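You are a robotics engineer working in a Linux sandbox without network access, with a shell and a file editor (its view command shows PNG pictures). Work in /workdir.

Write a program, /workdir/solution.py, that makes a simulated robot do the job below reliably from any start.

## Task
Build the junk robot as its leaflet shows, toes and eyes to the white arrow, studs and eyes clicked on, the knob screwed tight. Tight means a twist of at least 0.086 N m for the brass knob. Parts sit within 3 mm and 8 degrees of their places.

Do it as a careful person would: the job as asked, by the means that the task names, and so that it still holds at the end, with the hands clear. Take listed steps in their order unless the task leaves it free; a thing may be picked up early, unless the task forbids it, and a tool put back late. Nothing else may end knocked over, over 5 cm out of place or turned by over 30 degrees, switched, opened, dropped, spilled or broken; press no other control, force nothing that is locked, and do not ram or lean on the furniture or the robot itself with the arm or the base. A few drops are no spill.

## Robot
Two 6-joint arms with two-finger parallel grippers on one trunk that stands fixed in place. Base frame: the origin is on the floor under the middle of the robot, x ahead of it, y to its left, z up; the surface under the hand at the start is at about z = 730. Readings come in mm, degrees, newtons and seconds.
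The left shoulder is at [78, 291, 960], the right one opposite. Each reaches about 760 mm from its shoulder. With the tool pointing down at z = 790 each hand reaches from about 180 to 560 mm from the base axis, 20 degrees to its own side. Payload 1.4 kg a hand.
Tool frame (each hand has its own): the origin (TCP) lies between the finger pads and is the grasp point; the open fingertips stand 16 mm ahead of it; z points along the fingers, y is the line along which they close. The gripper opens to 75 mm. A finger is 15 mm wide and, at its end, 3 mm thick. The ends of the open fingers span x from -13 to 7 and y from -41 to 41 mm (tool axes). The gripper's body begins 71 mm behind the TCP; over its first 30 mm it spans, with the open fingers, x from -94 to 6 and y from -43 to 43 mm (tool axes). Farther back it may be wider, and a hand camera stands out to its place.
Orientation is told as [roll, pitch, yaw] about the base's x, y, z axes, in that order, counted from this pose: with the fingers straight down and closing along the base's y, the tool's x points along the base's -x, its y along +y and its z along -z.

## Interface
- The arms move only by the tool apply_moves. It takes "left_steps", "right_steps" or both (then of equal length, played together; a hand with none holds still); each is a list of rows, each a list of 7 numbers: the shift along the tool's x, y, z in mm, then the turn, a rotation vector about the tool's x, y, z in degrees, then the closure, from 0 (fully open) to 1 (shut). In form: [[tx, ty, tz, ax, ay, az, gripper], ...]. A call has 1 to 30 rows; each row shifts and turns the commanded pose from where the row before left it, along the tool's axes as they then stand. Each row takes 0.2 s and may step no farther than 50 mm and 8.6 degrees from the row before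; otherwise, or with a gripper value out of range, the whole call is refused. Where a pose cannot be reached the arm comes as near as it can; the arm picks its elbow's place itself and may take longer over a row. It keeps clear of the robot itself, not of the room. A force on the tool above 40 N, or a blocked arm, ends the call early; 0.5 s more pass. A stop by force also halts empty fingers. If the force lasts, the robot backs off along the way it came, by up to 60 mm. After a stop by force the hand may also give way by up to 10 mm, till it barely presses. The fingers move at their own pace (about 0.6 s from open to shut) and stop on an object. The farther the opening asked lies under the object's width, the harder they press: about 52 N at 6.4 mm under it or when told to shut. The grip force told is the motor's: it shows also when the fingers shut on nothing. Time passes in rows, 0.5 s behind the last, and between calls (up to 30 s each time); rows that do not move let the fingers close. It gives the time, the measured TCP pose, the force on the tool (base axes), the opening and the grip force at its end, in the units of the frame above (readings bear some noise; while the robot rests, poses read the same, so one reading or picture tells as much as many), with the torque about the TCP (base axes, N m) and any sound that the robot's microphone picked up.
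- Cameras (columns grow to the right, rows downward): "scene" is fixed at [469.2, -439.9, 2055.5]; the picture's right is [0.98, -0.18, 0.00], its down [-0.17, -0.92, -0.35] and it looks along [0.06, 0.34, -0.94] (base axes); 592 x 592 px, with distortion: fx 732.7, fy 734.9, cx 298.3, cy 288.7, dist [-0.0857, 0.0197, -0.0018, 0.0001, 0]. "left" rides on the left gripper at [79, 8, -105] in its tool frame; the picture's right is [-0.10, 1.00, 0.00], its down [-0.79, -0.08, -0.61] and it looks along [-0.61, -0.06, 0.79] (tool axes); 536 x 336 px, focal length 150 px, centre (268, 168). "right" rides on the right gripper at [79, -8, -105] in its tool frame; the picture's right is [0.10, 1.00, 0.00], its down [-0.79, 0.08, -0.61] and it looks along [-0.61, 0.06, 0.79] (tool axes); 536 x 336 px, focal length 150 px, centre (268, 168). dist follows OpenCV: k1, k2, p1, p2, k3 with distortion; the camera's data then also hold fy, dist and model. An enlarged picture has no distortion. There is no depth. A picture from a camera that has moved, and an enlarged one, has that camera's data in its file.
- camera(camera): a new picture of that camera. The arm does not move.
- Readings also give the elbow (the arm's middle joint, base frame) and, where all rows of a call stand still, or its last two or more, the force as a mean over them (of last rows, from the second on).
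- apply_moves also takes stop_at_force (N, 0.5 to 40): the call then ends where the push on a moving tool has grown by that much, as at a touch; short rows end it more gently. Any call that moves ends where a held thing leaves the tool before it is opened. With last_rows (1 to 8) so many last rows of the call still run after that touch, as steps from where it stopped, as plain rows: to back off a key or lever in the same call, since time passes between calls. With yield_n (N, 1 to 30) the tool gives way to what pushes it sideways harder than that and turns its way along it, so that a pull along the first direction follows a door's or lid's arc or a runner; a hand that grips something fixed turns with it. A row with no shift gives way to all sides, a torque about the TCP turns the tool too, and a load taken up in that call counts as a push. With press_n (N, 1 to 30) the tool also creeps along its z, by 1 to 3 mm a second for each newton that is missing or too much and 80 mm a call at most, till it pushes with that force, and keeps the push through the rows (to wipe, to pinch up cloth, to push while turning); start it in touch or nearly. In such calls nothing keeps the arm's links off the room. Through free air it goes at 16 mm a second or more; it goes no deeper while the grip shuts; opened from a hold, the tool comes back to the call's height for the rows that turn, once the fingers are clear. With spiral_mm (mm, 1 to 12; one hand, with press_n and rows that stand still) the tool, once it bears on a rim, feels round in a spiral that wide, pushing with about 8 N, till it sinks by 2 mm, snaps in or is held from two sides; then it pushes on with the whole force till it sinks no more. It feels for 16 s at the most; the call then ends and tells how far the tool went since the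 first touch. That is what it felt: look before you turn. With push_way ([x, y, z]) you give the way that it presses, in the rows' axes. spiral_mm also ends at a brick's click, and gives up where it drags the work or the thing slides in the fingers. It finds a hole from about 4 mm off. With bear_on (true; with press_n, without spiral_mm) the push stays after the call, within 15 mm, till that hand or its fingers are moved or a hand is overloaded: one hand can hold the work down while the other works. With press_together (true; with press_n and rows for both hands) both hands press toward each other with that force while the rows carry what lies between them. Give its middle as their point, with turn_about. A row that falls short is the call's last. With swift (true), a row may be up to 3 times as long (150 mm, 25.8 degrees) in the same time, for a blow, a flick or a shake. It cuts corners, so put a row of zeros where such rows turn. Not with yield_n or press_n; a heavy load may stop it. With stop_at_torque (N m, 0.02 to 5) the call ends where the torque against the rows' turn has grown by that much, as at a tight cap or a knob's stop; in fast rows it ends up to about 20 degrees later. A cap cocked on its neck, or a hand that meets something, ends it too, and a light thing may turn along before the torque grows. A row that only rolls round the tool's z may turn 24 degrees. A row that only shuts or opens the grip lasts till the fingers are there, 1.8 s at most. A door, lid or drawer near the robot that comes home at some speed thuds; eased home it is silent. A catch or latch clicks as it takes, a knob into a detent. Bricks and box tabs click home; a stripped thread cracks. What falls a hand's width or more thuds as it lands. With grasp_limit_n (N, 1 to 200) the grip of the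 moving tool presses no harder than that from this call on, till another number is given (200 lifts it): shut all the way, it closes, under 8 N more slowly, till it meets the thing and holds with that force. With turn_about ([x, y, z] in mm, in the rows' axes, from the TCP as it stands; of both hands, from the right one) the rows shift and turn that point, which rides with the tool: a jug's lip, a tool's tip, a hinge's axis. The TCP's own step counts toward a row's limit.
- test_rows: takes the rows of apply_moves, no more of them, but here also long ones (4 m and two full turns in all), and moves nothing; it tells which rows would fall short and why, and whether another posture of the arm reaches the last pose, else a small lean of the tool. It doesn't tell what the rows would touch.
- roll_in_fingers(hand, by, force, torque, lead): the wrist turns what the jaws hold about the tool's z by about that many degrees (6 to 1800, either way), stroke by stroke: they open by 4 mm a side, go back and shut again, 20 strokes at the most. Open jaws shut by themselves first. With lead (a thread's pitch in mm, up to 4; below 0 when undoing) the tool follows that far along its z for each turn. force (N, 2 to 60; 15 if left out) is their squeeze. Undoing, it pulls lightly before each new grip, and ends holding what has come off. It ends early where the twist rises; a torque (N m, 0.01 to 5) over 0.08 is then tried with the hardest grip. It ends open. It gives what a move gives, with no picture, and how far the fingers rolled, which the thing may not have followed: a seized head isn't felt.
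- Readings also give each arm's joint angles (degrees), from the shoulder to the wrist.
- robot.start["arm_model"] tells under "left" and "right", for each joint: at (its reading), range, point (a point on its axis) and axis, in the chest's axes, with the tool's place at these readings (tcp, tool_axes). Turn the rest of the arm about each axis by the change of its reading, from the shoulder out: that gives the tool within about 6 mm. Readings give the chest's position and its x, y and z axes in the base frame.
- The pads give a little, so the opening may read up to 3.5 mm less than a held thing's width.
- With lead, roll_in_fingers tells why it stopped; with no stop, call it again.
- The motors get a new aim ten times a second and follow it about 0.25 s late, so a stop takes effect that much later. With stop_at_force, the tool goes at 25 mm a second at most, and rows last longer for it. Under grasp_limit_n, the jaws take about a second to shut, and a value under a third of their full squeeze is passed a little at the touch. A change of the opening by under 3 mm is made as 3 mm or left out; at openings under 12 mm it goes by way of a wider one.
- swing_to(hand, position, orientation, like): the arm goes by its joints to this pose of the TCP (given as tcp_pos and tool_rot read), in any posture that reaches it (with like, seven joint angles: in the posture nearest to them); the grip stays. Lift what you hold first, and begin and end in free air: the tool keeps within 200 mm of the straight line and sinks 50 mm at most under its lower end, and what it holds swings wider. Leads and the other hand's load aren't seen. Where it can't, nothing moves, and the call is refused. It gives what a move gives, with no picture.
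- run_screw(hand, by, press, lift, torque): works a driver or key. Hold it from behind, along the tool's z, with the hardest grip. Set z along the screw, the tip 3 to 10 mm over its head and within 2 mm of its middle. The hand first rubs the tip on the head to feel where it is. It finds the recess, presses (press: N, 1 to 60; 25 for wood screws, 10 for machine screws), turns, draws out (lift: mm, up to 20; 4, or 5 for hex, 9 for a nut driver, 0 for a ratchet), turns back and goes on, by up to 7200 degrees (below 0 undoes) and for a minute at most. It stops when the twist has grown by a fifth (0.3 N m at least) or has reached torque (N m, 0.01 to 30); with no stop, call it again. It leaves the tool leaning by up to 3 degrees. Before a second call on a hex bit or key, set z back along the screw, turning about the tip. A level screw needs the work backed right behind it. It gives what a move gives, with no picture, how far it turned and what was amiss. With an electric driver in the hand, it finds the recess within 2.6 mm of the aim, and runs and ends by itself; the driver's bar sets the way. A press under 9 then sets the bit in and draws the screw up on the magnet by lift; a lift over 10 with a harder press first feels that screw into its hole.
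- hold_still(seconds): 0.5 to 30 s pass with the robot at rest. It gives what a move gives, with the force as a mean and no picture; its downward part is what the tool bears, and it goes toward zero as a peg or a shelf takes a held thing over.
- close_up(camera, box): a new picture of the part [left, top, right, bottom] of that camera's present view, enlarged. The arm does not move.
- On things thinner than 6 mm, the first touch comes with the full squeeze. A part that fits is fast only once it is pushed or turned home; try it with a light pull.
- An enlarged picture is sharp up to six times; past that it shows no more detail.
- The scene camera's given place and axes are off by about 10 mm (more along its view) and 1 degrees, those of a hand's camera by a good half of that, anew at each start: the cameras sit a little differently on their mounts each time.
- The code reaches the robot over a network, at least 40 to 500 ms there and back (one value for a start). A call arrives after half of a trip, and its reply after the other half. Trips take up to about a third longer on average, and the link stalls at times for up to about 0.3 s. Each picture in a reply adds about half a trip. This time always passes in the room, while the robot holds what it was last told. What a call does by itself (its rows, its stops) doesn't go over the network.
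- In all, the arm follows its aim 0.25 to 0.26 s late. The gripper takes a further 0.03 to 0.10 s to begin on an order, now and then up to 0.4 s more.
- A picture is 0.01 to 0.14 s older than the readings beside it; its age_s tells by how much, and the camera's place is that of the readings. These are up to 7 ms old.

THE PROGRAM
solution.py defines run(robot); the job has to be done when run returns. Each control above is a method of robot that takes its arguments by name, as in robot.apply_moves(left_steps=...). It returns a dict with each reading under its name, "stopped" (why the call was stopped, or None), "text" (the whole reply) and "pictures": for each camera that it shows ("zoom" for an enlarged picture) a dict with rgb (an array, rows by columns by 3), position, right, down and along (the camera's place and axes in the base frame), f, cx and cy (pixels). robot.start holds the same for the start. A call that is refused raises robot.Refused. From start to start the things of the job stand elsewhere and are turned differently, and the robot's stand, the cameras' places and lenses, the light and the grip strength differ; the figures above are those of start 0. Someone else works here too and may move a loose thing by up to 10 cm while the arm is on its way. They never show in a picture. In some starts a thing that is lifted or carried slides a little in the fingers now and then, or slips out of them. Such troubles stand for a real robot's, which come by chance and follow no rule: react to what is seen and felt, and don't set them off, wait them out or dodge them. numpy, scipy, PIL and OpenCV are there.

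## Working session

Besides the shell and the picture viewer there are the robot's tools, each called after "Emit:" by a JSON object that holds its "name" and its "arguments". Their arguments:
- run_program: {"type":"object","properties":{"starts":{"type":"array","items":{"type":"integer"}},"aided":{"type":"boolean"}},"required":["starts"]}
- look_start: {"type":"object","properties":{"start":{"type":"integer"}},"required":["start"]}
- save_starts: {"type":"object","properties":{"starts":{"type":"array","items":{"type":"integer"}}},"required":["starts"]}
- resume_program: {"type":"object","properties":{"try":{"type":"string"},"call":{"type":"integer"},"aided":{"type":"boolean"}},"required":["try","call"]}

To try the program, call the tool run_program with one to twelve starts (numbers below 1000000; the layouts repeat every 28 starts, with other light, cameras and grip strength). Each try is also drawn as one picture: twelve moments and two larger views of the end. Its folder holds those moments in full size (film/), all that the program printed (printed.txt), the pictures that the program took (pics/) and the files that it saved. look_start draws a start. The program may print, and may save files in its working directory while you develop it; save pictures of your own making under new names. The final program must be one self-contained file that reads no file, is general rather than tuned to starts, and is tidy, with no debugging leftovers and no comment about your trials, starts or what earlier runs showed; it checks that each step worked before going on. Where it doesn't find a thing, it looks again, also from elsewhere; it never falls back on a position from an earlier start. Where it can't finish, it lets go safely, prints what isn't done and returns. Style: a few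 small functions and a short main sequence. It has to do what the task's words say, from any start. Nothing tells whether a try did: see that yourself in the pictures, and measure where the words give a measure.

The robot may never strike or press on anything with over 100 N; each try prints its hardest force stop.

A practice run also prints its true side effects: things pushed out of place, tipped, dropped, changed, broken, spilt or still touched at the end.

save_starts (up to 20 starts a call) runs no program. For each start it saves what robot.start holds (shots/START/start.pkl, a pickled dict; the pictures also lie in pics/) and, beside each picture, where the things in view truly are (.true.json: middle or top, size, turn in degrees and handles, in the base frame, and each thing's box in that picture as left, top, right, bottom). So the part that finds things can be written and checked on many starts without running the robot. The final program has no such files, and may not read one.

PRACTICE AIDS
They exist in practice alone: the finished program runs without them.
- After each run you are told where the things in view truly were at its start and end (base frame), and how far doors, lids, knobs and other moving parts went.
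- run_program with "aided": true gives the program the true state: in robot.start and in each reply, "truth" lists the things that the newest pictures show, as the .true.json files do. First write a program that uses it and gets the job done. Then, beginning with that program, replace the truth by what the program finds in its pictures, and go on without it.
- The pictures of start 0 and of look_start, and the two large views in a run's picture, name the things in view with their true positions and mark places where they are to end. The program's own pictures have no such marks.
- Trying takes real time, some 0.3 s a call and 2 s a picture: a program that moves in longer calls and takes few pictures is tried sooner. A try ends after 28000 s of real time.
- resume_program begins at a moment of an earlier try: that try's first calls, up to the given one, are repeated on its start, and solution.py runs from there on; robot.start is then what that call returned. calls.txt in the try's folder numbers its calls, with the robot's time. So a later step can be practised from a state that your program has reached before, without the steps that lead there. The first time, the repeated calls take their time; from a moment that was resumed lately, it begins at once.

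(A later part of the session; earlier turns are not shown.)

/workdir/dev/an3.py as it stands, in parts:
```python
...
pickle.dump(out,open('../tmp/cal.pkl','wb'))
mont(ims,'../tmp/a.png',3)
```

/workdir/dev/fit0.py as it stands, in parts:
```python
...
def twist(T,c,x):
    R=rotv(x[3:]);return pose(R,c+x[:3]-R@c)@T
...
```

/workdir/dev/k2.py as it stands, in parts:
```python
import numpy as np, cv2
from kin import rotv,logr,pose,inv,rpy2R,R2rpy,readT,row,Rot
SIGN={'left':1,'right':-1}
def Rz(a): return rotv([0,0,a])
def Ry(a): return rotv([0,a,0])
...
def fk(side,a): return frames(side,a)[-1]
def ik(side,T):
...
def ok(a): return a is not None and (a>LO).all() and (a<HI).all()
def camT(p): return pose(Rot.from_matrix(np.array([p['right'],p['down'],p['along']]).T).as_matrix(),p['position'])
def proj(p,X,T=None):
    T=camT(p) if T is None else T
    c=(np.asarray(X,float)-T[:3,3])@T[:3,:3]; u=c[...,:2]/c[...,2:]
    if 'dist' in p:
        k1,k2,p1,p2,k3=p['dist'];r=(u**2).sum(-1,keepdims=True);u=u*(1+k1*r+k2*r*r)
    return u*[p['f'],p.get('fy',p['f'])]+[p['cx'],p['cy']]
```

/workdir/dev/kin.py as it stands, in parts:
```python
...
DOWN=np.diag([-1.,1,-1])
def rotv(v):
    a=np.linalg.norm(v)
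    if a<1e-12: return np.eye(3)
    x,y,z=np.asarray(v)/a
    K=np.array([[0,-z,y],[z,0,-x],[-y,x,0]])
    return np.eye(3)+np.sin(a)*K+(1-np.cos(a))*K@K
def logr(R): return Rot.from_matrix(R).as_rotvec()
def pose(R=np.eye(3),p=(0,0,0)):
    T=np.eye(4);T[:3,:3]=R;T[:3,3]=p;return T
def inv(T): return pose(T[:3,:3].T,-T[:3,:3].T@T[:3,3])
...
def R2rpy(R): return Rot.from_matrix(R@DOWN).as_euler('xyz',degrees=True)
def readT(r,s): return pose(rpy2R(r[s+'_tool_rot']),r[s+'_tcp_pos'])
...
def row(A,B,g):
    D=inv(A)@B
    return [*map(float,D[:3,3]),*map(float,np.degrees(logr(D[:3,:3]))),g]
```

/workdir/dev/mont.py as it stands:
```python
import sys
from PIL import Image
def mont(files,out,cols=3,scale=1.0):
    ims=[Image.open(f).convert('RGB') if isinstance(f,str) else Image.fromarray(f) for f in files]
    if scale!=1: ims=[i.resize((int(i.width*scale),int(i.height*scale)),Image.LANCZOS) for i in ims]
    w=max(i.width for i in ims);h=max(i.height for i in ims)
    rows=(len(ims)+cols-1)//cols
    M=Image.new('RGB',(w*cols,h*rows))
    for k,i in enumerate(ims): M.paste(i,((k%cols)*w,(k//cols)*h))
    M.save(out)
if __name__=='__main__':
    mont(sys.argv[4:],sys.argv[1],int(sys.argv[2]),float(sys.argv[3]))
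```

```bash
cd /workdir/dev && cat > rough.py <<'EOF'
import pickle
from k2 import *
from scipy.optimize import least_squares
D=pickle.load(open('../tmp/cal.pkl','rb'));out={}
for k,res in D.items():
  for side in SIGN:
    R=[r for r in res if r[0]==side and r[5][0]>.45];Ms=np.array([inv(r[2])@r[3] for r in R]);M0=Ms[0]
    def f(x):
        M=M0@pose(rotv(x[9:]),x[6:9]);e=[]
        for s,ac,T,C0,C,q in R:
            P=fk(s,ik(s,T)+x[:6])@M;e+=[*(P[:3,3]-C[:3,3]),*logr(P[:3,:3]@C[:3,:3].T)*250]
        return np.r_[e,x[:6]*30,x[6:9]/5,x[9:]*100]
    x=least_squares(f,np.zeros(12),loss='cauchy',f_scale=2).x;out[k,side]=(x[:6],M0@pose(rotv(x[9:]),x[6:9]))
    print(k,side,np.degrees(x[:6]).round(1),x[6:9].round(1),np.degrees(x[9:]).round(1),out[k,side][1][:3,3].round(1),Ms[:,:3,3].std(0).round(2))
pickle.dump(out,open('../tmp/rough.pkl','wb'))
EOF
python3 rough.py; cd ..; cat > solution.py <<'EOF'
import sys,pickle; sys.path.insert(0,'/workdir/dev')
from k2 import *
def unit(v): return v/np.linalg.norm(v)
def run(robot):
    S=('left','right'); st=robot.start; cal=pickle.load(open('/workdir/tmp/rough.pkl','rb'))
    tr=st['truth']; k={437:4,444:9}[int(tr[0]['centre'][0])]
    A={'left':np.radians([75,-10,15,70,0,0]),'right':np.radians([-75,-10,15,70,0,0])}; P=dict(A)
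    G={s:0 for s in S}
    for s in S:
        A[s]=ik(s,readT(st,s)); T=fk(s,A[s]); robot.swing_to(hand=s,position=T[:3,3].tolist(),orientation=R2rpy(T[:3,:3]).tolist())
    def go(goal):
        n=1
        while True:
            rows={s+'_steps':[row(fk(s,A[s]+(goal[s]-A[s])*i/n),fk(s,A[s]+(goal[s]-A[s])*(i+1)/n),G[s]) for i in range(n)] for s in goal}
            R=np.vstack(list(rows.values()))
            if np.linalg.norm(R[:,:3],axis=1).max()<40 and np.linalg.norm(R[:,3:6],axis=1).max()<8: break
            n+=1
        for i in range(0,n,30): r=robot.apply_moves(**{k:v[i:i+30] for k,v in rows.items()})
        if r['stopped']: print(r['stopped'])
        A.update(goal); return robot.hold_still(seconds=.5)
    go(P)
    out={'start':st,'grip':[],'parts':[]}
    sc=st['pictures']['scene']
    s='left';off,M=cal[k,s]
    p=np.array([540,0,1000.]);d=unit(p-sc['position']);z=unit(np.cross(np.cross(d,[1,-.6,0]),d))
    for x,g in ((d,0),(d,.7),(np.cross(d,z),.7),(-np.cross(d,z),1)):
        T=pose(np.array([x,np.cross(z,x),z]).T,p);G[s]=g;a=ik(s,T)-off
        if not ok(a): print('no',np.degrees(a));continue
        r=go({s:a});pics=[]
        for q,w in (([0,0,-25],50),([0,0,-130],130)):
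            u=proj(sc,(T@[*q,1])[:3]);pics.append(robot.close_up(camera='scene',box=[*map(int,np.clip(u-w,0,592)),*map(int,np.clip(u+w,0,592))])['pictures']['zoom'])
        pics.append(robot.close_up(camera=s,box=[268-80,130,268+80,230])['pictures']['zoom'])
        out['grip'].append((r,pics))
    G[s]=0
    c=np.array([t['centre'] for t in tr if t['name']=='spice tin'][0])-[589,77,12]+[440,70,0]
    extra={4:[(694,122),(791,450),(260,574)],9:[(257,100),(346,424)]}[k]
    things=[(t['name'],np.array(t['centre']),t['size']) for t in {str(t['centre']):t for t in tr}.values()]+[('x',c+Rz(-np.pi/4)@[u/1.5-280,200-v/1.5,0],[25,25,20]) for u,v in extra]
    for s in S:
        off,M=cal[k,s];done=set()
        for name,c,size in things:
            if name in done and name!='x': continue
            big=size[2]>60;n=0;rad=np.arctan2(c[1]-300*SIGN[s],c[0]-60)
            for daz in (-.6,.6,0,-.3,.3):
                az=rad+daz;R=Rz(az)@Ry(-np.radians(58))@DOWN
                cp=c-Rz(az)@[215 if big else 100,0,0];cp[2]=870 if big else 800
                T=pose(R,cp-R@M[:3,3]);H=T.copy();H[2,3]=975
                a,h=ik(s,T),ik(s,H)
                if not(ok(a) and ok(h) and ok(a-off) and ok(h-off)) or cp[0]<230: continue
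                if any(np.linalg.norm((q-c2)[:2])<(95 if s2[2]>60 else 42 if s2[2]>25 else 0) for n2,c2,s2 in things for q in ([cp] if s2[2]<60 else [cp,T[:3,3],(cp+T[:3,3])/2,2*cp-T[:3,3]])): continue
                go({s:h});r=go({s:a-off});C=fk(s,ik(s,readT(r,s))+off)@M
                u=proj(st['pictures'][s],c,C);w=np.array([45,28])*(2.6 if big else 1.7 if max(size)>43 else 1)
                out['parts'].append((name,s,r,C,robot.close_up(camera=s,box=[*map(int,u-w),*map(int,u+w)])['pictures']['zoom']))
                go({s:h});done.add(name);n+=1
                if n==1+(big or name in('x','spice tin','copper shoe','spring arm')): break
        go({s:P[s]})
    pickle.dump(out,open('log.pkl','wb'))
EOF
```

```text
0 left [-0.7  0.2 -1.   1.3  1.9  1.7] [-1.7 -1.9 -3.5] [1.  0.3 0.6] [  83.5    6.  -106.9] [0.68 0.47 0.32]
0 right [-0.6  0.3 -1.4  3.1  1.1 -3.4] [-6.  -3.9 14.9] [ 0.3 -0.8 -0.6] [ 73.8 -13.2 -90.7] [0.71 0.41 0.37]
1 left [-0.1  1.4 -2.3  3.5  1.2  2.3] [-4.8 -1.8  8.5] [ 0.4 -0.5  0. ] [ 76.7   3.6 -96.3] [0.86 0.65 0.47]
1 right [ 0.4 -0.7  0.8 -1.4 -0.1  0.6] [ 0.5 11.6 -1.7] [ 0.  -0.2 -0.1] [  72.5   -7.5 -111.8] [0.55 0.46 0.41]
4 left [-0.3 -0.8  1.4 -2.8  0.2 -1.9] [  3.7   5.1 -18.3] [ 0.3  0.1 -0.2] [  84.7   12.1 -122.6] [0.63 0.52 0.38]
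4 right [ 1.3 -3.2  2.9 -3.5 -2.2  1.8] [  6.5  -2.3 -10. ] [0.4 0.3 0.2] [  88.    -1.3 -112.2] [0.59 0.49 0.36]
7 left [-0.8  0.1 -0.5  0.6  2.2  1.5] [-3.2  1.3  2.4] [-0.2  0.2  0.4] [  77.1    5.1 -103.2] [0.57 0.35 0.3 ]
7 right [ 0.9 -0.3 -0.5  0.9 -2.9  4. ] [-2.4 -2.4  5.8] [0.4 0.2 0.6] [ 76.6  -9.7 -98.5] [0.5  0.36 0.29]
9 left [ 0.7  0.3 -0.1  3.6 -0.9  1.7] [-5.9 -5.1  2.7] [-0.5 -0.1  0.2] [  83.2    1.3 -100.2] [0.77 0.81 0.47]
9 right [-0.6  1.6 -2.7  7.3 -1.4 -2.6] [5.5 1.  3. ] [-0.  -0.2 -0.7] [  78.5   -2.1 -102.4] [1.06 0.6  0.5 ]
12 left [-0.5  0.4 -1.2  1.8  1.4  3.4] [-5.5  0.4  4.7] [ 0.2 -0.1  0.3] [  76.1    2.7 -101.7] [0.49 0.47 0.19]
12 right [-0.7  0.8 -2.2  5.  -0.5  1.4] [ 2.1 -4.3  4.9] [-0.3 -0.5 -0.3] [ 78.9  -6.  -98.4] [0.83 0.48 0.32]
```

Emit:
{"name": "run_program", "arguments": {"starts": [4,9], "aided": true}}

```text
start 4: the program crashed; ended at 29 s after 24 calls; force stops 0; side effects: none; picture: runs/007_start4/film.png
truly, at the start (base frame, mm): iron stand middle [437.0, 185.0, 791.0], turned -132.0 degrees; copper shoe middle [416.0, -75.0, 747.0], turned 129.0 degrees; red cotton reel middle [262.0, 177.0, 758.0], turned -144.0 degrees; china bead middle [355.0, 119.0, 749.0], turned 2.0 degrees; copper shoe middle [437.0, -5.0, 748.0], turned 80.0 degrees; red cotton reel middle [294.0, 75.0, 758.0], turned -126.0 degrees; china bead middle [578.0, 39.0, 749.0], turned -60.0 degrees; tea tin middle [382.0, 351.0, 824.0], turned -45.0 degrees; spring arm middle [649.0, 3.0, 744.0], turned -82.0 degrees; spring arm middle [525.0, 94.0, 748.0], turned -130.0 degrees; red cog middle [459.0, 66.0, 748.0], turned -134.0 degrees; collar cog middle [356.0, 264.0, 748.0], turned -45.0 degrees; spice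 tin middle [589.0, 148.0, 760.0], turned -45.0 degrees; bell dome middle [299.0, 316.0, 753.0], turned -45.0 degrees; blue bead middle [268.0, 243.0, 749.0], turned -134.0 degrees; shoulder stud middle [198.0, 219.0, 748.0], turned -45.0 degrees
truly, at the end (base frame, mm): iron stand middle [437.0, 185.0, 791.0], turned -132.0 degrees; copper shoe middle [416.0, -75.0, 747.0], turned 129.0 degrees; red cotton reel middle [262.0, 177.0, 758.0], turned -144.0 degrees; china bead middle [355.0, 119.0, 749.0], turned 2.0 degrees; copper shoe middle [437.0, -5.0, 748.0], turned 80.0 degrees; red cotton reel middle [294.0, 75.0, 758.0], turned -126.0 degrees; china bead middle [578.0, 39.0, 749.0], turned -60.0 degrees; tea tin middle [382.0, 351.0, 824.0], turned -45.0 degrees; spring arm middle [649.0, 3.0, 744.0], turned -82.0 degrees; spring arm middle [525.0, 94.0, 748.0], turned -130.0 degrees; red cog middle [459.0, 66.0, 748.0], turned -134.0 degrees; collar cog middle [356.0, 264.0, 748.0], turned -45.0 degrees; spice tin middle [589.0, 148.0, 760.0], turned -45.0 degrees; bell dome middle [299.0, 316.0, 753.0], turned -45.0 degrees; blue bead middle [268.0, 243.0, 749.0], turned -134.0 degrees; shoulder stud middle [198.0, 219.0, 748.0], turned -45.0 degrees
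Traceback (most recent call last):
  File "solution.py", line 44, in run
    az=rad+daz;R=Rz(az)@Ry(-np.radians(58))@DOWN
                                            ^^^^
NameError: name 'DOWN' is not defined

start 9: the program crashed; ended at 30 s after 24 calls; force stops 0; side effects: none; picture: runs/007_start9/film.png
truly, at the start (base frame, mm): iron stand middle [444.0, 118.0, 791.0], turned -44.0 degrees; copper shoe middle [233.0, 34.0, 745.0], turned -37.0 degrees; red cotton reel middle [392.0, 197.0, 758.0], turned -131.0 degrees; china bead middle [226.0, 135.0, 749.0], turned 162.0 degrees; copper shoe middle [499.0, -132.0, 748.0], turned 91.0 degrees; red cotton reel middle [342.0, -115.0, 743.0], turned 136.0 degrees; china bead middle [298.0, 143.0, 749.0], turned -46.0 degrees; tea tin middle [366.0, 294.0, 824.0], turned -44.0 degrees; spring arm middle [430.0, -45.0, 748.0], turned -21.0 degrees; spring arm middle [659.0, 23.0, 748.0], turned 143.0 degrees; red cog middle [508.0, 21.0, 748.0], turned -23.0 degrees; collar cog middle [313.0, 207.0, 748.0], turned -20.0 degrees; spice tin middle [578.0, 95.0, 760.0], turned -44.0 degrees; bell dome middle [284.0, 258.0, 753.0], turned -44.0 degrees; blue bead middle [273.0, 12.0, 749.0], turned -75.0 degrees; shoulder stud middle [264.0, 104.0, 748.0], turned 163.0 degrees
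truly, at the end (base frame, mm): iron stand middle [444.0, 118.0, 791.0], turned -44.0 degrees; copper shoe middle [233.0, 34.0, 745.0], turned -37.0 degrees; red cotton reel middle [392.0, 197.0, 758.0], turned -131.0 degrees; china bead middle [226.0, 135.0, 749.0], turned 162.0 degrees; copper shoe middle [499.0, -132.0, 748.0], turned 91.0 degrees; red cotton reel middle [342.0, -115.0, 743.0], turned 136.0 degrees; china bead middle [298.0, 143.0, 749.0], turned -46.0 degrees; tea tin middle [366.0, 294.0, 824.0], turned -44.0 degrees; spring arm middle [430.0, -45.0, 748.0], turned -21.0 degrees; spring arm middle [659.0, 23.0, 748.0], turned 143.0 degrees; red cog middle [508.0, 21.0, 748.0], turned -23.0 degrees; collar cog middle [313.0, 207.0, 748.0], turned -20.0 degrees; spice tin middle [578.0, 95.0, 760.0], turned -44.0 degrees; bell dome middle [284.0, 258.0, 753.0], turned -44.0 degrees; blue bead middle [273.0, 12.0, 749.0], turned -75.0 degrees; shoulder stud middle [264.0, 104.0, 748.0], turned 163.0 degrees
Traceback (most recent call last):
  File "solution.py", line 44, in run
    az=rad+daz;R=Rz(az)@Ry(-np.radians(58))@DOWN
                                            ^^^^
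NameError: name 'DOWN' is not defined
```

```bash
cd /workdir && sed -i 's/^from kin import rotv/from kin import DOWN,rotv/' dev/k2.py && cd dev && cat > lint.py <<'EOF'
import sys,ast,builtins,symtable,runpy
f=sys.argv[1];src=open(f).read();g=runpy.run_path(f)
def walk(t):
    for s in t.get_symbols():
        if s.is_global() and s.is_referenced() and s.get_name() not in g and not hasattr(builtins,s.get_name()): print('UNDEFINED',s.get_name(),'in',t.get_name())
    for c in t.get_children(): walk(c)
walk(symtable.symtable(src,f,'exec'))
EOF
python3 lint.py ../solution.py; python3 - <<'EOF'
import pickle
from k2 import *
np.set_printoptions(precision=2,suppress=True,linewidth=190)
D=pickle.load(open('../tmp/cal.pkl','rb'))
for k in (0,4):
  for side in SIGN:
    R=[r for r in D[k] if r[0]==side]
    A=np.vstack([np.c_[r[2][:3,:3],np.eye(3)] for r in R]);y=np.concatenate([r[3][:3,3]-r[2][:3,3] for r in R])
    x=np.linalg.lstsq(A,y,rcond=None)[0];w=np.degrees([logr((inv(r[2])@r[3])[:3,:3]) for r in R]);print(x,(y-A@x).std(),w.mean(0),w.std(0))
EOF
```

```text
[  79.16    7.73 -104.7     0.9    -0.01    0.42] 0.15648489003992316 [-28.42 -31.34  91.73] [0.07 0.06 0.04]
[  79.27   -7.75 -104.75   -0.78    0.51   -0.17] 0.14116020684769318 [-30.6  -27.71  81.1 ] [0.06 0.06 0.04]
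[  78.74    7.7  -104.17   -0.32    0.97    0.46] 0.15203452494567066 [-28.44 -31.38  91.83] [0.04 0.08 0.04]
[  79.29   -7.72 -104.87   -0.36   -0.97   -0.24] 0.14011666375678217 [-30.58 -27.73  81.19] [0.06 0.05 0.03]
```

Emit:
{"name": "run_program", "arguments": {"starts": [4,9], "aided": true}}

```text
start 4: the program crashed; ended at 137 s after 101 calls; force stops 0; side effects: none; picture: runs/008_start4/film.png
truly, at the start (base frame, mm): iron stand middle [437.0, 185.0, 791.0], turned -132.0 degrees; copper shoe middle [416.0, -75.0, 747.0], turned 129.0 degrees; red cotton reel middle [262.0, 177.0, 758.0], turned -144.0 degrees; china bead middle [355.0, 119.0, 749.0], turned 2.0 degrees; copper shoe middle [437.0, -5.0, 748.0], turned 80.0 degrees; red cotton reel middle [294.0, 75.0, 758.0], turned -126.0 degrees; china bead middle [578.0, 39.0, 749.0], turned -60.0 degrees; tea tin middle [382.0, 351.0, 824.0], turned -45.0 degrees; spring arm middle [649.0, 3.0, 744.0], turned -82.0 degrees; spring arm middle [525.0, 94.0, 748.0], turned -130.0 degrees; red cog middle [459.0, 66.0, 748.0], turned -134.0 degrees; collar cog middle [356.0, 264.0, 748.0], turned -45.0 degrees; spice tin middle [589.0, 148.0, 760.0], turned -45.0 degrees; bell dome middle [299.0, 316.0, 753.0], turned -45.0 degrees; blue bead middle [268.0, 243.0, 749.0], turned -134.0 degrees; shoulder stud middle [198.0, 219.0, 748.0], turned -45.0 degrees
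truly, at the end (base frame, mm): iron stand middle [437.0, 185.0, 791.0], turned -132.0 degrees; copper shoe middle [416.0, -75.0, 747.0], turned 129.0 degrees; red cotton reel middle [262.0, 177.0, 758.0], turned -144.0 degrees; china bead middle [355.0, 119.0, 749.0], turned 2.0 degrees; copper shoe middle [437.0, -5.0, 748.0], turned 80.0 degrees; red cotton reel middle [294.0, 75.0, 758.0], turned -126.0 degrees; china bead middle [578.0, 39.0, 749.0], turned -60.0 degrees; tea tin middle [382.0, 351.0, 824.0], turned -45.0 degrees; spring arm middle [649.0, 3.0, 744.0], turned -82.0 degrees; spring arm middle [525.0, 94.0, 748.0], turned -130.0 degrees; red cog middle [459.0, 66.0, 748.0], turned -134.0 degrees; collar cog middle [356.0, 264.0, 748.0], turned -45.0 degrees; spice tin middle [589.0, 148.0, 760.0], turned -45.0 degrees; bell dome middle [299.0, 316.0, 753.0], turned -45.0 degrees; blue bead middle [268.0, 243.0, 749.0], turned -134.0 degrees; shoulder stud middle [198.0, 219.0, 748.0], turned -45.0 degrees
Traceback (most recent call last):
  File "solution.py", line 52, in run
    out['parts'].append((name,s,r,C,robot.close_up(camera=s,box=[*map(int,u-w),*map(int,u+w)])['pictures']['zoom']))
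                                    ~~~~~~~~~~~~~~^^^^^^^^^^^^^^^^^^^^^^^^^^^^^^^^^^^^^^^^^^^^
Refused: -6 is not a number from 0 to 336

start 9: the program crashed; ended at 173 s after 129 calls; force stops 0; side effects: none; picture: runs/008_start9/film.png
truly, at the start (base frame, mm): iron stand middle [444.0, 118.0, 791.0], turned -44.0 degrees; copper shoe middle [233.0, 34.0, 745.0], turned -37.0 degrees; red cotton reel middle [392.0, 197.0, 758.0], turned -131.0 degrees; china bead middle [226.0, 135.0, 749.0], turned 162.0 degrees; copper shoe middle [499.0, -132.0, 748.0], turned 91.0 degrees; red cotton reel middle [342.0, -115.0, 743.0], turned 136.0 degrees; china bead middle [298.0, 143.0, 749.0], turned -46.0 degrees; tea tin middle [366.0, 294.0, 824.0], turned -44.0 degrees; spring arm middle [430.0, -45.0, 748.0], turned -21.0 degrees; spring arm middle [659.0, 23.0, 748.0], turned 143.0 degrees; red cog middle [508.0, 21.0, 748.0], turned -23.0 degrees; collar cog middle [313.0, 207.0, 748.0], turned -20.0 degrees; spice tin middle [578.0, 95.0, 760.0], turned -44.0 degrees; bell dome middle [284.0, 258.0, 753.0], turned -44.0 degrees; blue bead middle [273.0, 12.0, 749.0], turned -75.0 degrees; shoulder stud middle [264.0, 104.0, 748.0], turned 163.0 degrees
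truly, at the end (base frame, mm): iron stand middle [444.0, 118.0, 791.0], turned -44.0 degrees; copper shoe middle [233.0, 34.0, 745.0], turned -37.0 degrees; red cotton reel middle [392.0, 197.0, 758.0], turned -131.0 degrees; china bead middle [226.0, 135.0, 749.0], turned 162.0 degrees; copper shoe middle [499.0, -132.0, 748.0], turned 91.0 degrees; red cotton reel middle [342.0, -115.0, 743.0], turned 136.0 degrees; china bead middle [298.0, 143.0, 749.0], turned -46.0 degrees; tea tin middle [366.0, 294.0, 824.0], turned -44.0 degrees; spring arm middle [430.0, -45.0, 748.0], turned -21.0 degrees; spring arm middle [659.0, 23.0, 748.0], turned 143.0 degrees; red cog middle [508.0, 21.0, 748.0], turned -23.0 degrees; collar cog middle [313.0, 207.0, 748.0], turned -20.0 degrees; spice tin middle [578.0, 95.0, 760.0], turned -44.0 degrees; bell dome middle [284.0, 258.0, 753.0], turned -44.0 degrees; blue bead middle [273.0, 12.0, 749.0], turned -75.0 degrees; shoulder stud middle [264.0, 104.0, 748.0], turned 163.0 degrees
Traceback (most recent call last):
  File "solution.py", line 52, in run
    out['parts'].append((name,s,r,C,robot.close_up(camera=s,box=[*map(int,u-w),*map(int,u+w)])['pictures']['zoom']))
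                                    ~~~~~~~~~~~~~~^^^^^^^^^^^^^^^^^^^^^^^^^^^^^^^^^^^^^^^^^^^^
Refused: -26 is not a number from 0 to 336
```

```bash
cd /workdir && ls runs/008_start4/pics | grep zoom.png | tr '\n' ' '; echo; ls runs/008_start9/pics | grep zoom.png | tr '\n' ' '; python3 dev/mont.py tmp/a.png 4 0.8 $(ls runs/008_start4/pics/*zoom.png | head -12 | awk 'NR%3==1') $(ls runs/008_start4/pics/*zoom.png | head -12 | awk 'NR%3==2');  python3 dev/mont.py tmp/b.png 5 0.7 $(ls runs/008_start4/pics/*zoom.png | tail -n +13) $(ls runs/008_start9/pics/*zoom.png | tail -n +13)
```

```text
009_zoom.png 010_zoom.png 011_zoom.png 014_zoom.png 015_zoom.png 016_zoom.png 020_zoom.png 021_zoom.png 022_zoom.png 026_zoom.png 027_zoom.png 028_zoom.png 034_zoom.png 043_zoom.png 051_zoom.png 060_zoom.png 068_zoom.png 080_zoom.png 089_zoom.png 097_zoom.png 106_zoom.png 114_zoom.png 
009_zoom.png 010_zoom.png 011_zoom.png 014_zoom.png 015_zoom.png 016_zoom.png 020_zoom.png 021_zoom.png 022_zoom.png 026_zoom.png 027_zoom.png 028_zoom.png 034_zoom.png 043_zoom.png 051_zoom.png 060_zoom.png 068_zoom.png 077_zoom.png 085_zoom.png 094_zoom.png 102_zoom.png 111_zoom.png 119_zoom.png 130_zoom.png 138_zoom.png 146_zoom.png 
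```

View /workdir/tmp/a.png

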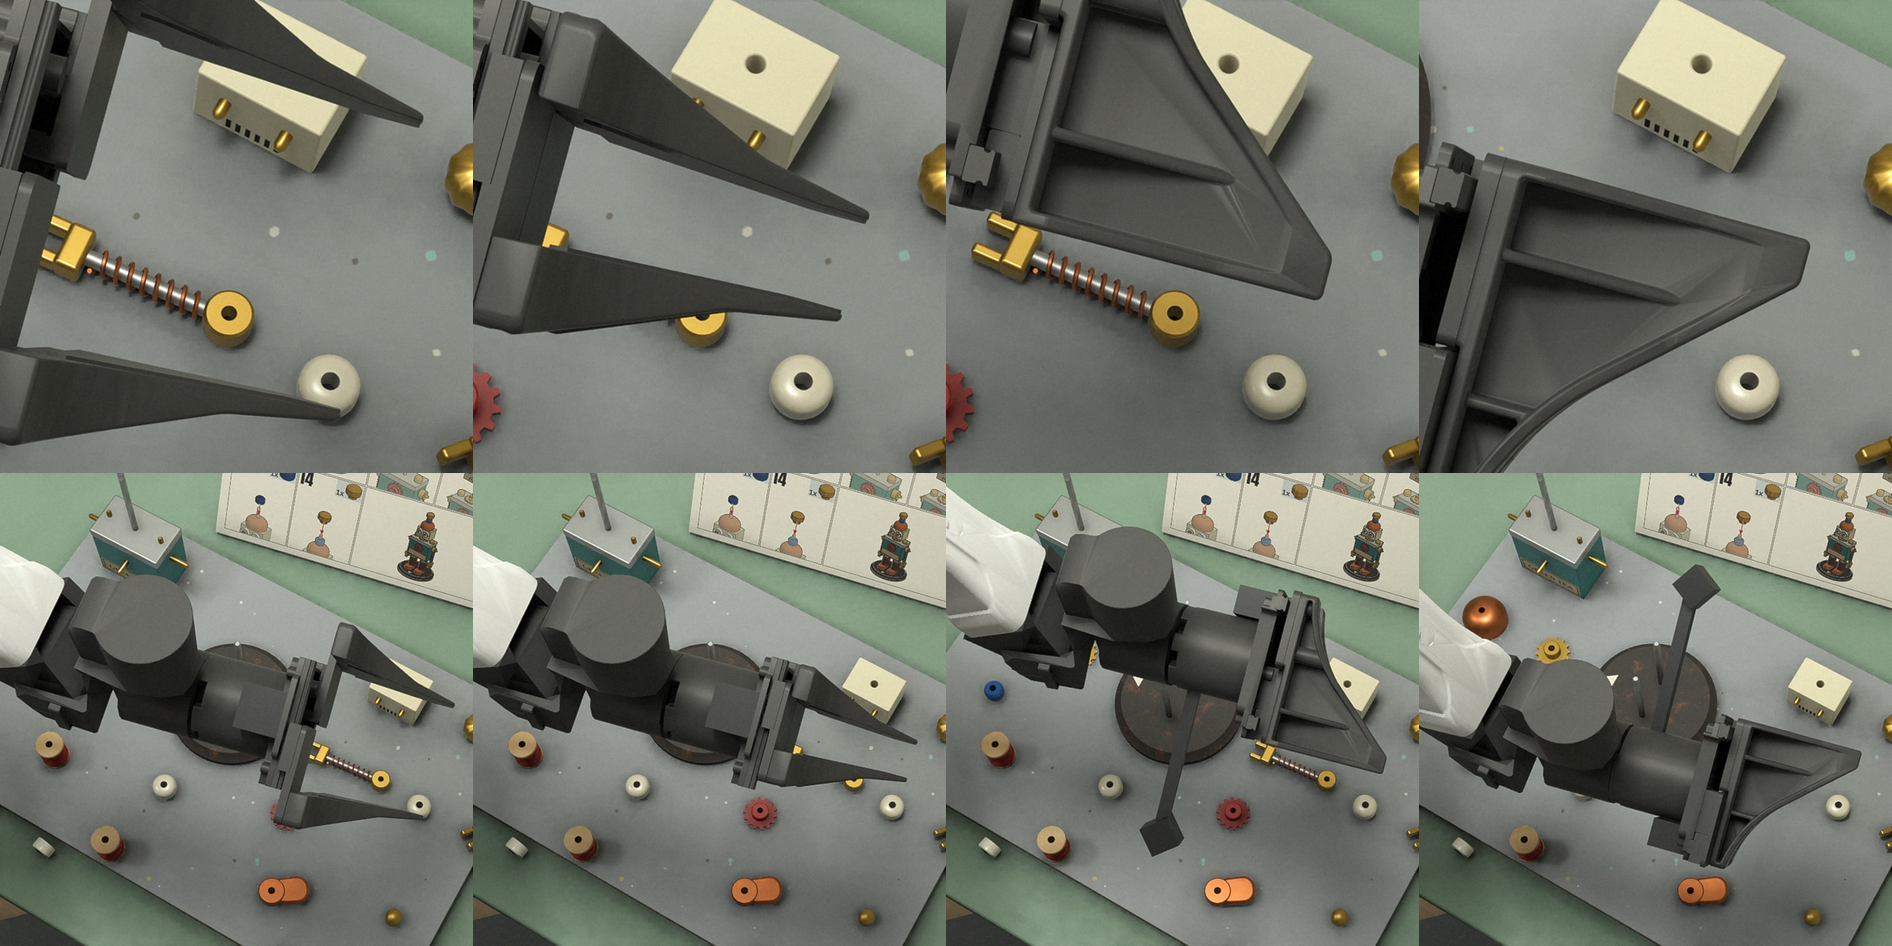

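View /workdir/tmp/b.png

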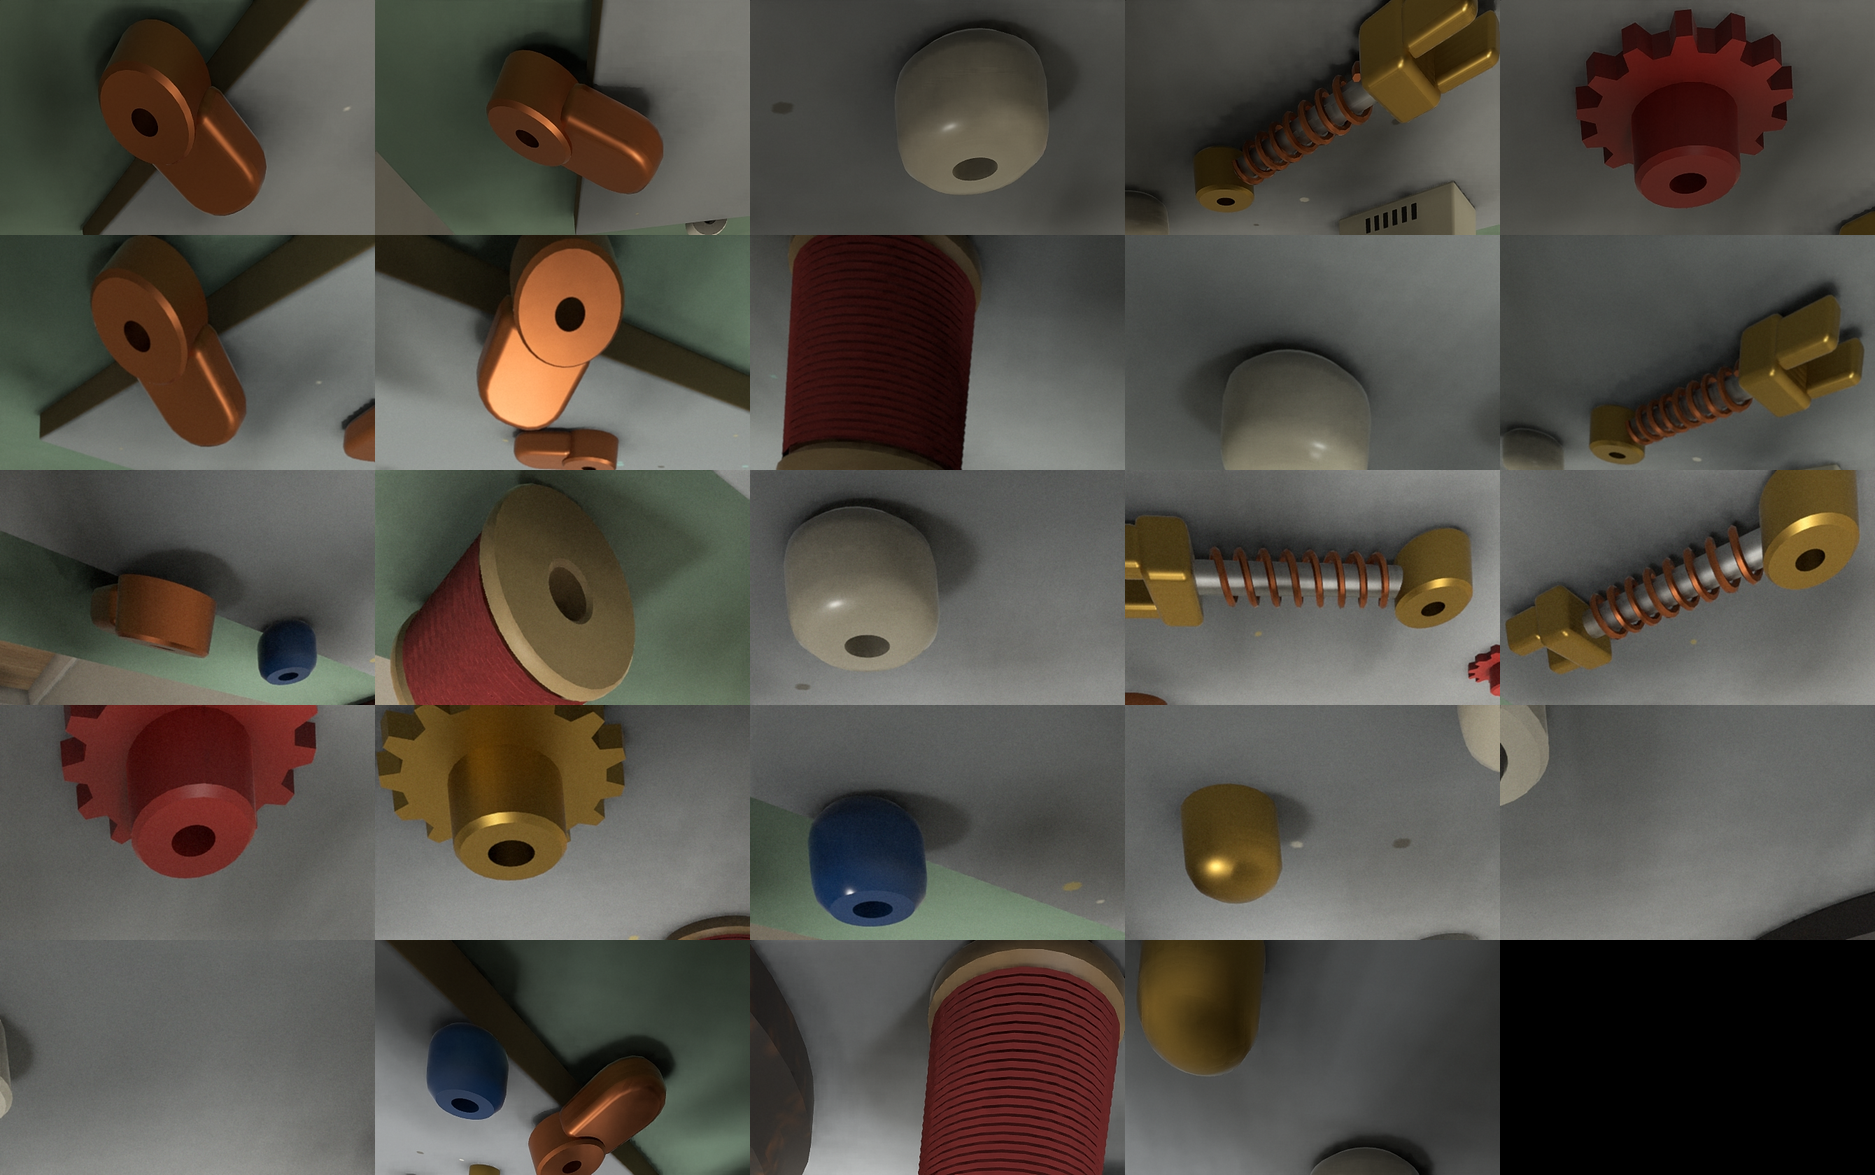

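```bash
cd /workdir/dev && cat > an5.py <<'EOF'
import pickle,json
from fit0 import *; from mont import mont
from PIL import Image
def load(f):
    p={k:np.array(v) if isinstance(v,list) else v for k,v in json.load(open(f+'.json')).items()};p['rgb']=np.array(Image.open(f+'.png').convert('RGB'));return p
def grid(p,C,o,ex,ey,xr,yr,s,step=10,gain=1):
    X,Y=np.meshgrid(np.arange(*xr,1/s),np.arange(*yr,1/s));uv=(proj(p,o+X[...,None]*ex+Y[...,None]*ey,C)-.5).astype(np.float32)
    O=np.clip(cv2.remap(p['rgb'],uv,None,cv2.INTER_CUBIC)*float(gain),0,255).astype(np.uint8);Q=O.copy()
    for x in range(xr[0],xr[1],step): cv2.line(Q,(int((x-xr[0])*s),0),(int((x-xr[0])*s),9999),(255,255,0))
    for y in range(yr[0],yr[1],step): cv2.line(Q,(0,int((y-yr[0])*s)),(9999,int((y-yr[0])*s)),(255,255,0))
    O=(O*.7+Q*.3).astype(np.uint8)
    for x in range(xr[0],xr[1],step): cv2.putText(O,str(x),(int((x-xr[0])*s),10),0,.35,(255,0,0))
    for y in range(yr[0],yr[1],step): cv2.putText(O,str(y),(0,int((y-yr[0])*s)),0,.35,(255,0,0))
    return O
if __name__=='__main__':
    P=[load(f'../runs/008_start4/pics/{n:03}_zoom') for n in (9,14,20,26,10,21)]
    C=camT(P[0]);p=np.array([540,0,1000.]);d=unit(p-C[:3,3]);z=unit(np.cross(np.cross(d,[1,-.6,0]),d))
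    C=twist(C,C[:3,3].copy(),np.r_[-6.19,-9.15,4.48,np.radians([.72,-.43,.18])])
    e=np.cross(d,z)
    mont([grid(P[0],C,p,z,-e,(-100,30),(-60,50),6,gain=1.5),grid(P[2],C,p,z,e,(-100,30),(-90,20),6,gain=1.5),grid(P[4],C,p,z,-e,(-280,40),(-100,100),2.4,20,1.5),grid(P[5],C,p,z,e,(-280,40),(-120,120),2.4,20,1.5)],'../tmp/a.png',2)
EOF
python3 an5.py
```

```text
(no output)
```

View /workdir/tmp/a.png

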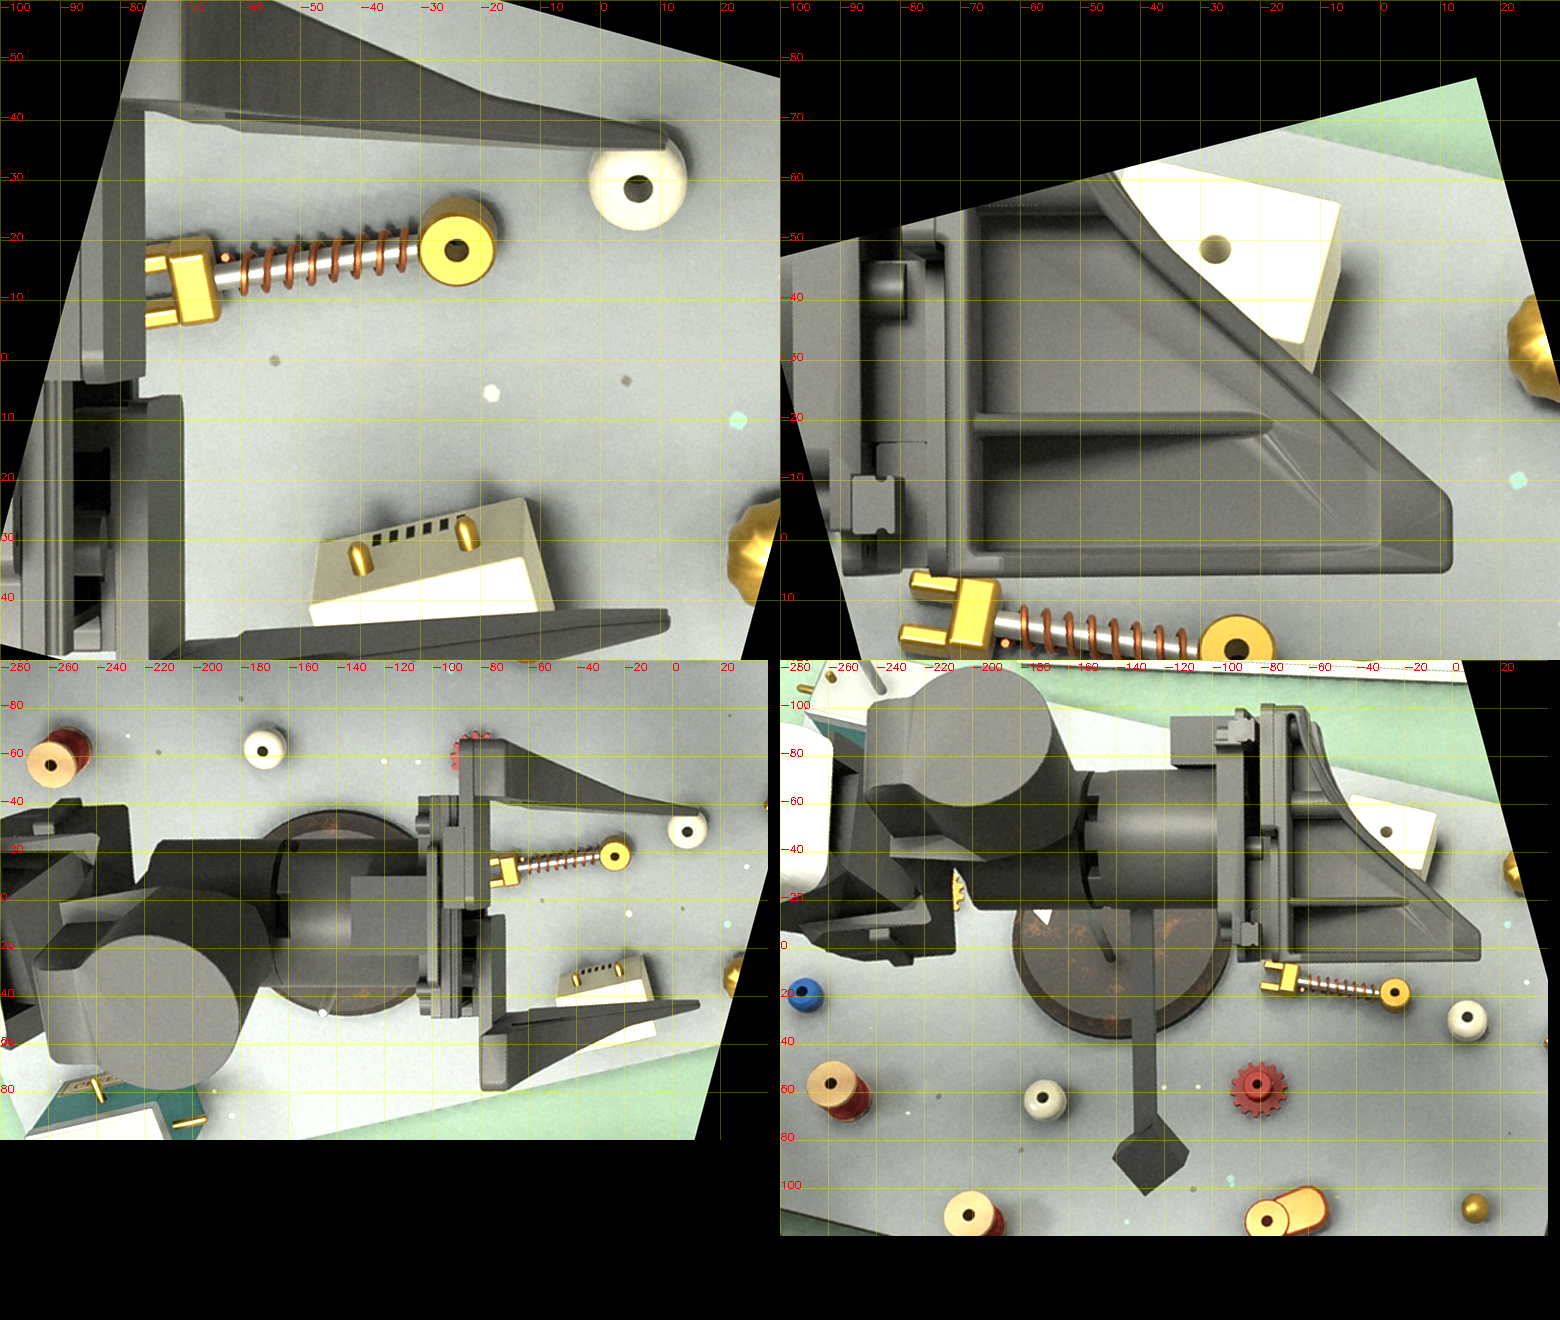

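```bash
cd /workdir && python3 - <<'EOF'
s=open('solution.py').read()
s=s.replace("for x,g in ((d,0),(d,.7),(np.cross(d,z),.7),(-np.cross(d,z),1)):","for x,g in ():")
s=s.replace("if name in done and name!='x': continue","if name not in ('x','spice tin','bell dome','tea tin','iron stand'): continue")
s=s.replace("box=[*map(int,u-w),*map(int,u+w)])['pictures']['zoom']))","box=[*map(int,np.clip(u-w,0,[536,336])),*map(int,np.clip(u+w,0,[536,336]))])['pictures']['zoom']))")
s=s.replace("(2.6 if big else 1.7 if max(size)>43 else 1)","(2.6 if big else 2)").replace("for daz in (-.6,.6,0,-.3,.3):","for daz in (-.6,.6,0,-.3,.3,1,-1,1.3,-1.3):").replace("cp[0]<230","cp[0]<190").replace("215 if big else 100","165 if big else 110").replace("np.radians(58)","np.radians(35 if big else 50)").replace("870 if big else 800","865 if big else 800")
s=s.replace("n==1+(big or name in('x','spice tin','copper shoe','spring arm'))","n==2")
open('solution.py','w').write(s)
EOF
```

```text
(no output)
```

Emit:
{"name": "run_program", "arguments": {"starts": [4], "aided": true}}

```text
start 4: the program crashed; ended at 60 s after 39 calls; force stops 0; side effects: none; picture: runs/009_start4/film.png
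truly, at the start (base frame, mm): iron stand middle [437.0, 185.0, 791.0], turned -132.0 degrees; copper shoe middle [416.0, -75.0, 747.0], turned 129.0 degrees; red cotton reel middle [262.0, 177.0, 758.0], turned -144.0 degrees; china bead middle [355.0, 119.0, 749.0], turned 2.0 degrees; copper shoe middle [437.0, -5.0, 748.0], turned 80.0 degrees; red cotton reel middle [294.0, 75.0, 758.0], turned -126.0 degrees; china bead middle [578.0, 39.0, 749.0], turned -60.0 degrees; tea tin middle [382.0, 351.0, 824.0], turned -45.0 degrees; spring arm middle [649.0, 3.0, 744.0], turned -82.0 degrees; spring arm middle [525.0, 94.0, 748.0], turned -130.0 degrees; red cog middle [459.0, 66.0, 748.0], turned -134.0 degrees; collar cog middle [356.0, 264.0, 748.0], turned -45.0 degrees; spice tin middle [589.0, 148.0, 760.0], turned -45.0 degrees; bell dome middle [299.0, 316.0, 753.0], turned -45.0 degrees; blue bead middle [268.0, 243.0, 749.0], turned -134.0 degrees; shoulder stud middle [198.0, 219.0, 748.0], turned -45.0 degrees
truly, at the end (base frame, mm): iron stand middle [437.0, 185.0, 791.0], turned -132.0 degrees; copper shoe middle [416.0, -75.0, 747.0], turned 129.0 degrees; red cotton reel middle [262.0, 177.0, 758.0], turned -144.0 degrees; china bead middle [355.0, 119.0, 749.0], turned 2.0 degrees; copper shoe middle [437.0, -5.0, 748.0], turned 80.0 degrees; red cotton reel middle [294.0, 75.0, 758.0], turned -126.0 degrees; china bead middle [578.0, 39.0, 749.0], turned -60.0 degrees; tea tin middle [382.0, 351.0, 824.0], turned -45.0 degrees; spring arm middle [649.0, 3.0, 744.0], turned -82.0 degrees; spring arm middle [525.0, 94.0, 748.0], turned -130.0 degrees; red cog middle [459.0, 66.0, 748.0], turned -134.0 degrees; collar cog middle [356.0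, 264.0, 748.0], turned -45.0 degrees; spice tin middle [589.0, 148.0, 760.0], turned -45.0 degrees; bell dome middle [299.0, 316.0, 753.0], turned -45.0 degrees; blue bead middle [268.0, 243.0, 749.0], turned -134.0 degrees; shoulder stud middle [198.0, 219.0, 748.0], turned -45.0 degrees
stopped in row 11 (right hand): the arm was blocked (hand on something outside); the commanded pose is now the measured one
Traceback (most recent call last):
  File "solution.py", line 52, in run
    out['parts'].append((name,s,r,C,robot.close_up(camera=s,box=[*map(int,np.clip(u-w,0,[536,336])),*map(int,np.clip(u+w,0,[536,336]))])['pictures']['zoom']))
                                    ~~~~~~~~~~~~~~^^^^^^^^^^^^^^^^^^^^^^^^^^^^^^^^^^^^^^^^^^^^^^^^^^^^^^^^^^^^^^^^^^^^^^^^^^^^^^^^^^^^^^
Refused: the box must be [left, top, right, bottom]
```

```bash
cd /workdir && python3 dev/mont.py tmp/b.png 5 0.72 runs/009_start4/pics/*zoom.png
```

```text
(no output)
```

View /workdir/tmp/b.png

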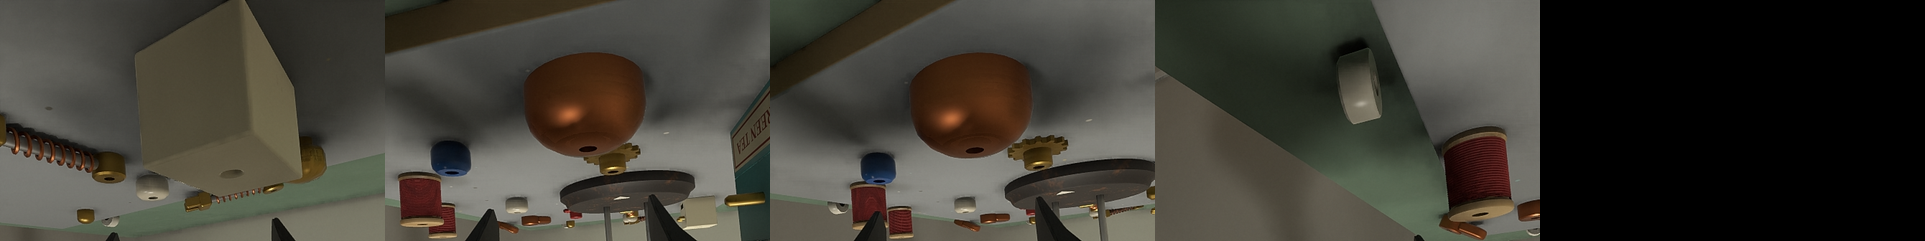

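```bash
cd /workdir && tail -8 runs/009_start4/calls.txt; python3 dev/mont.py tmp/b.png 3 0.9 $(ls runs/009_start4/film/*.png | tail -3)
```

```text
31 45.6 s apply_moves
32 46.8 s hold_still
33 51.3 s apply_moves
34 52.4 s hold_still
35 55.3 s apply_moves
36 56.4 s hold_still
37 58.2 s apply_moves
38 59.3 s hold_still
```

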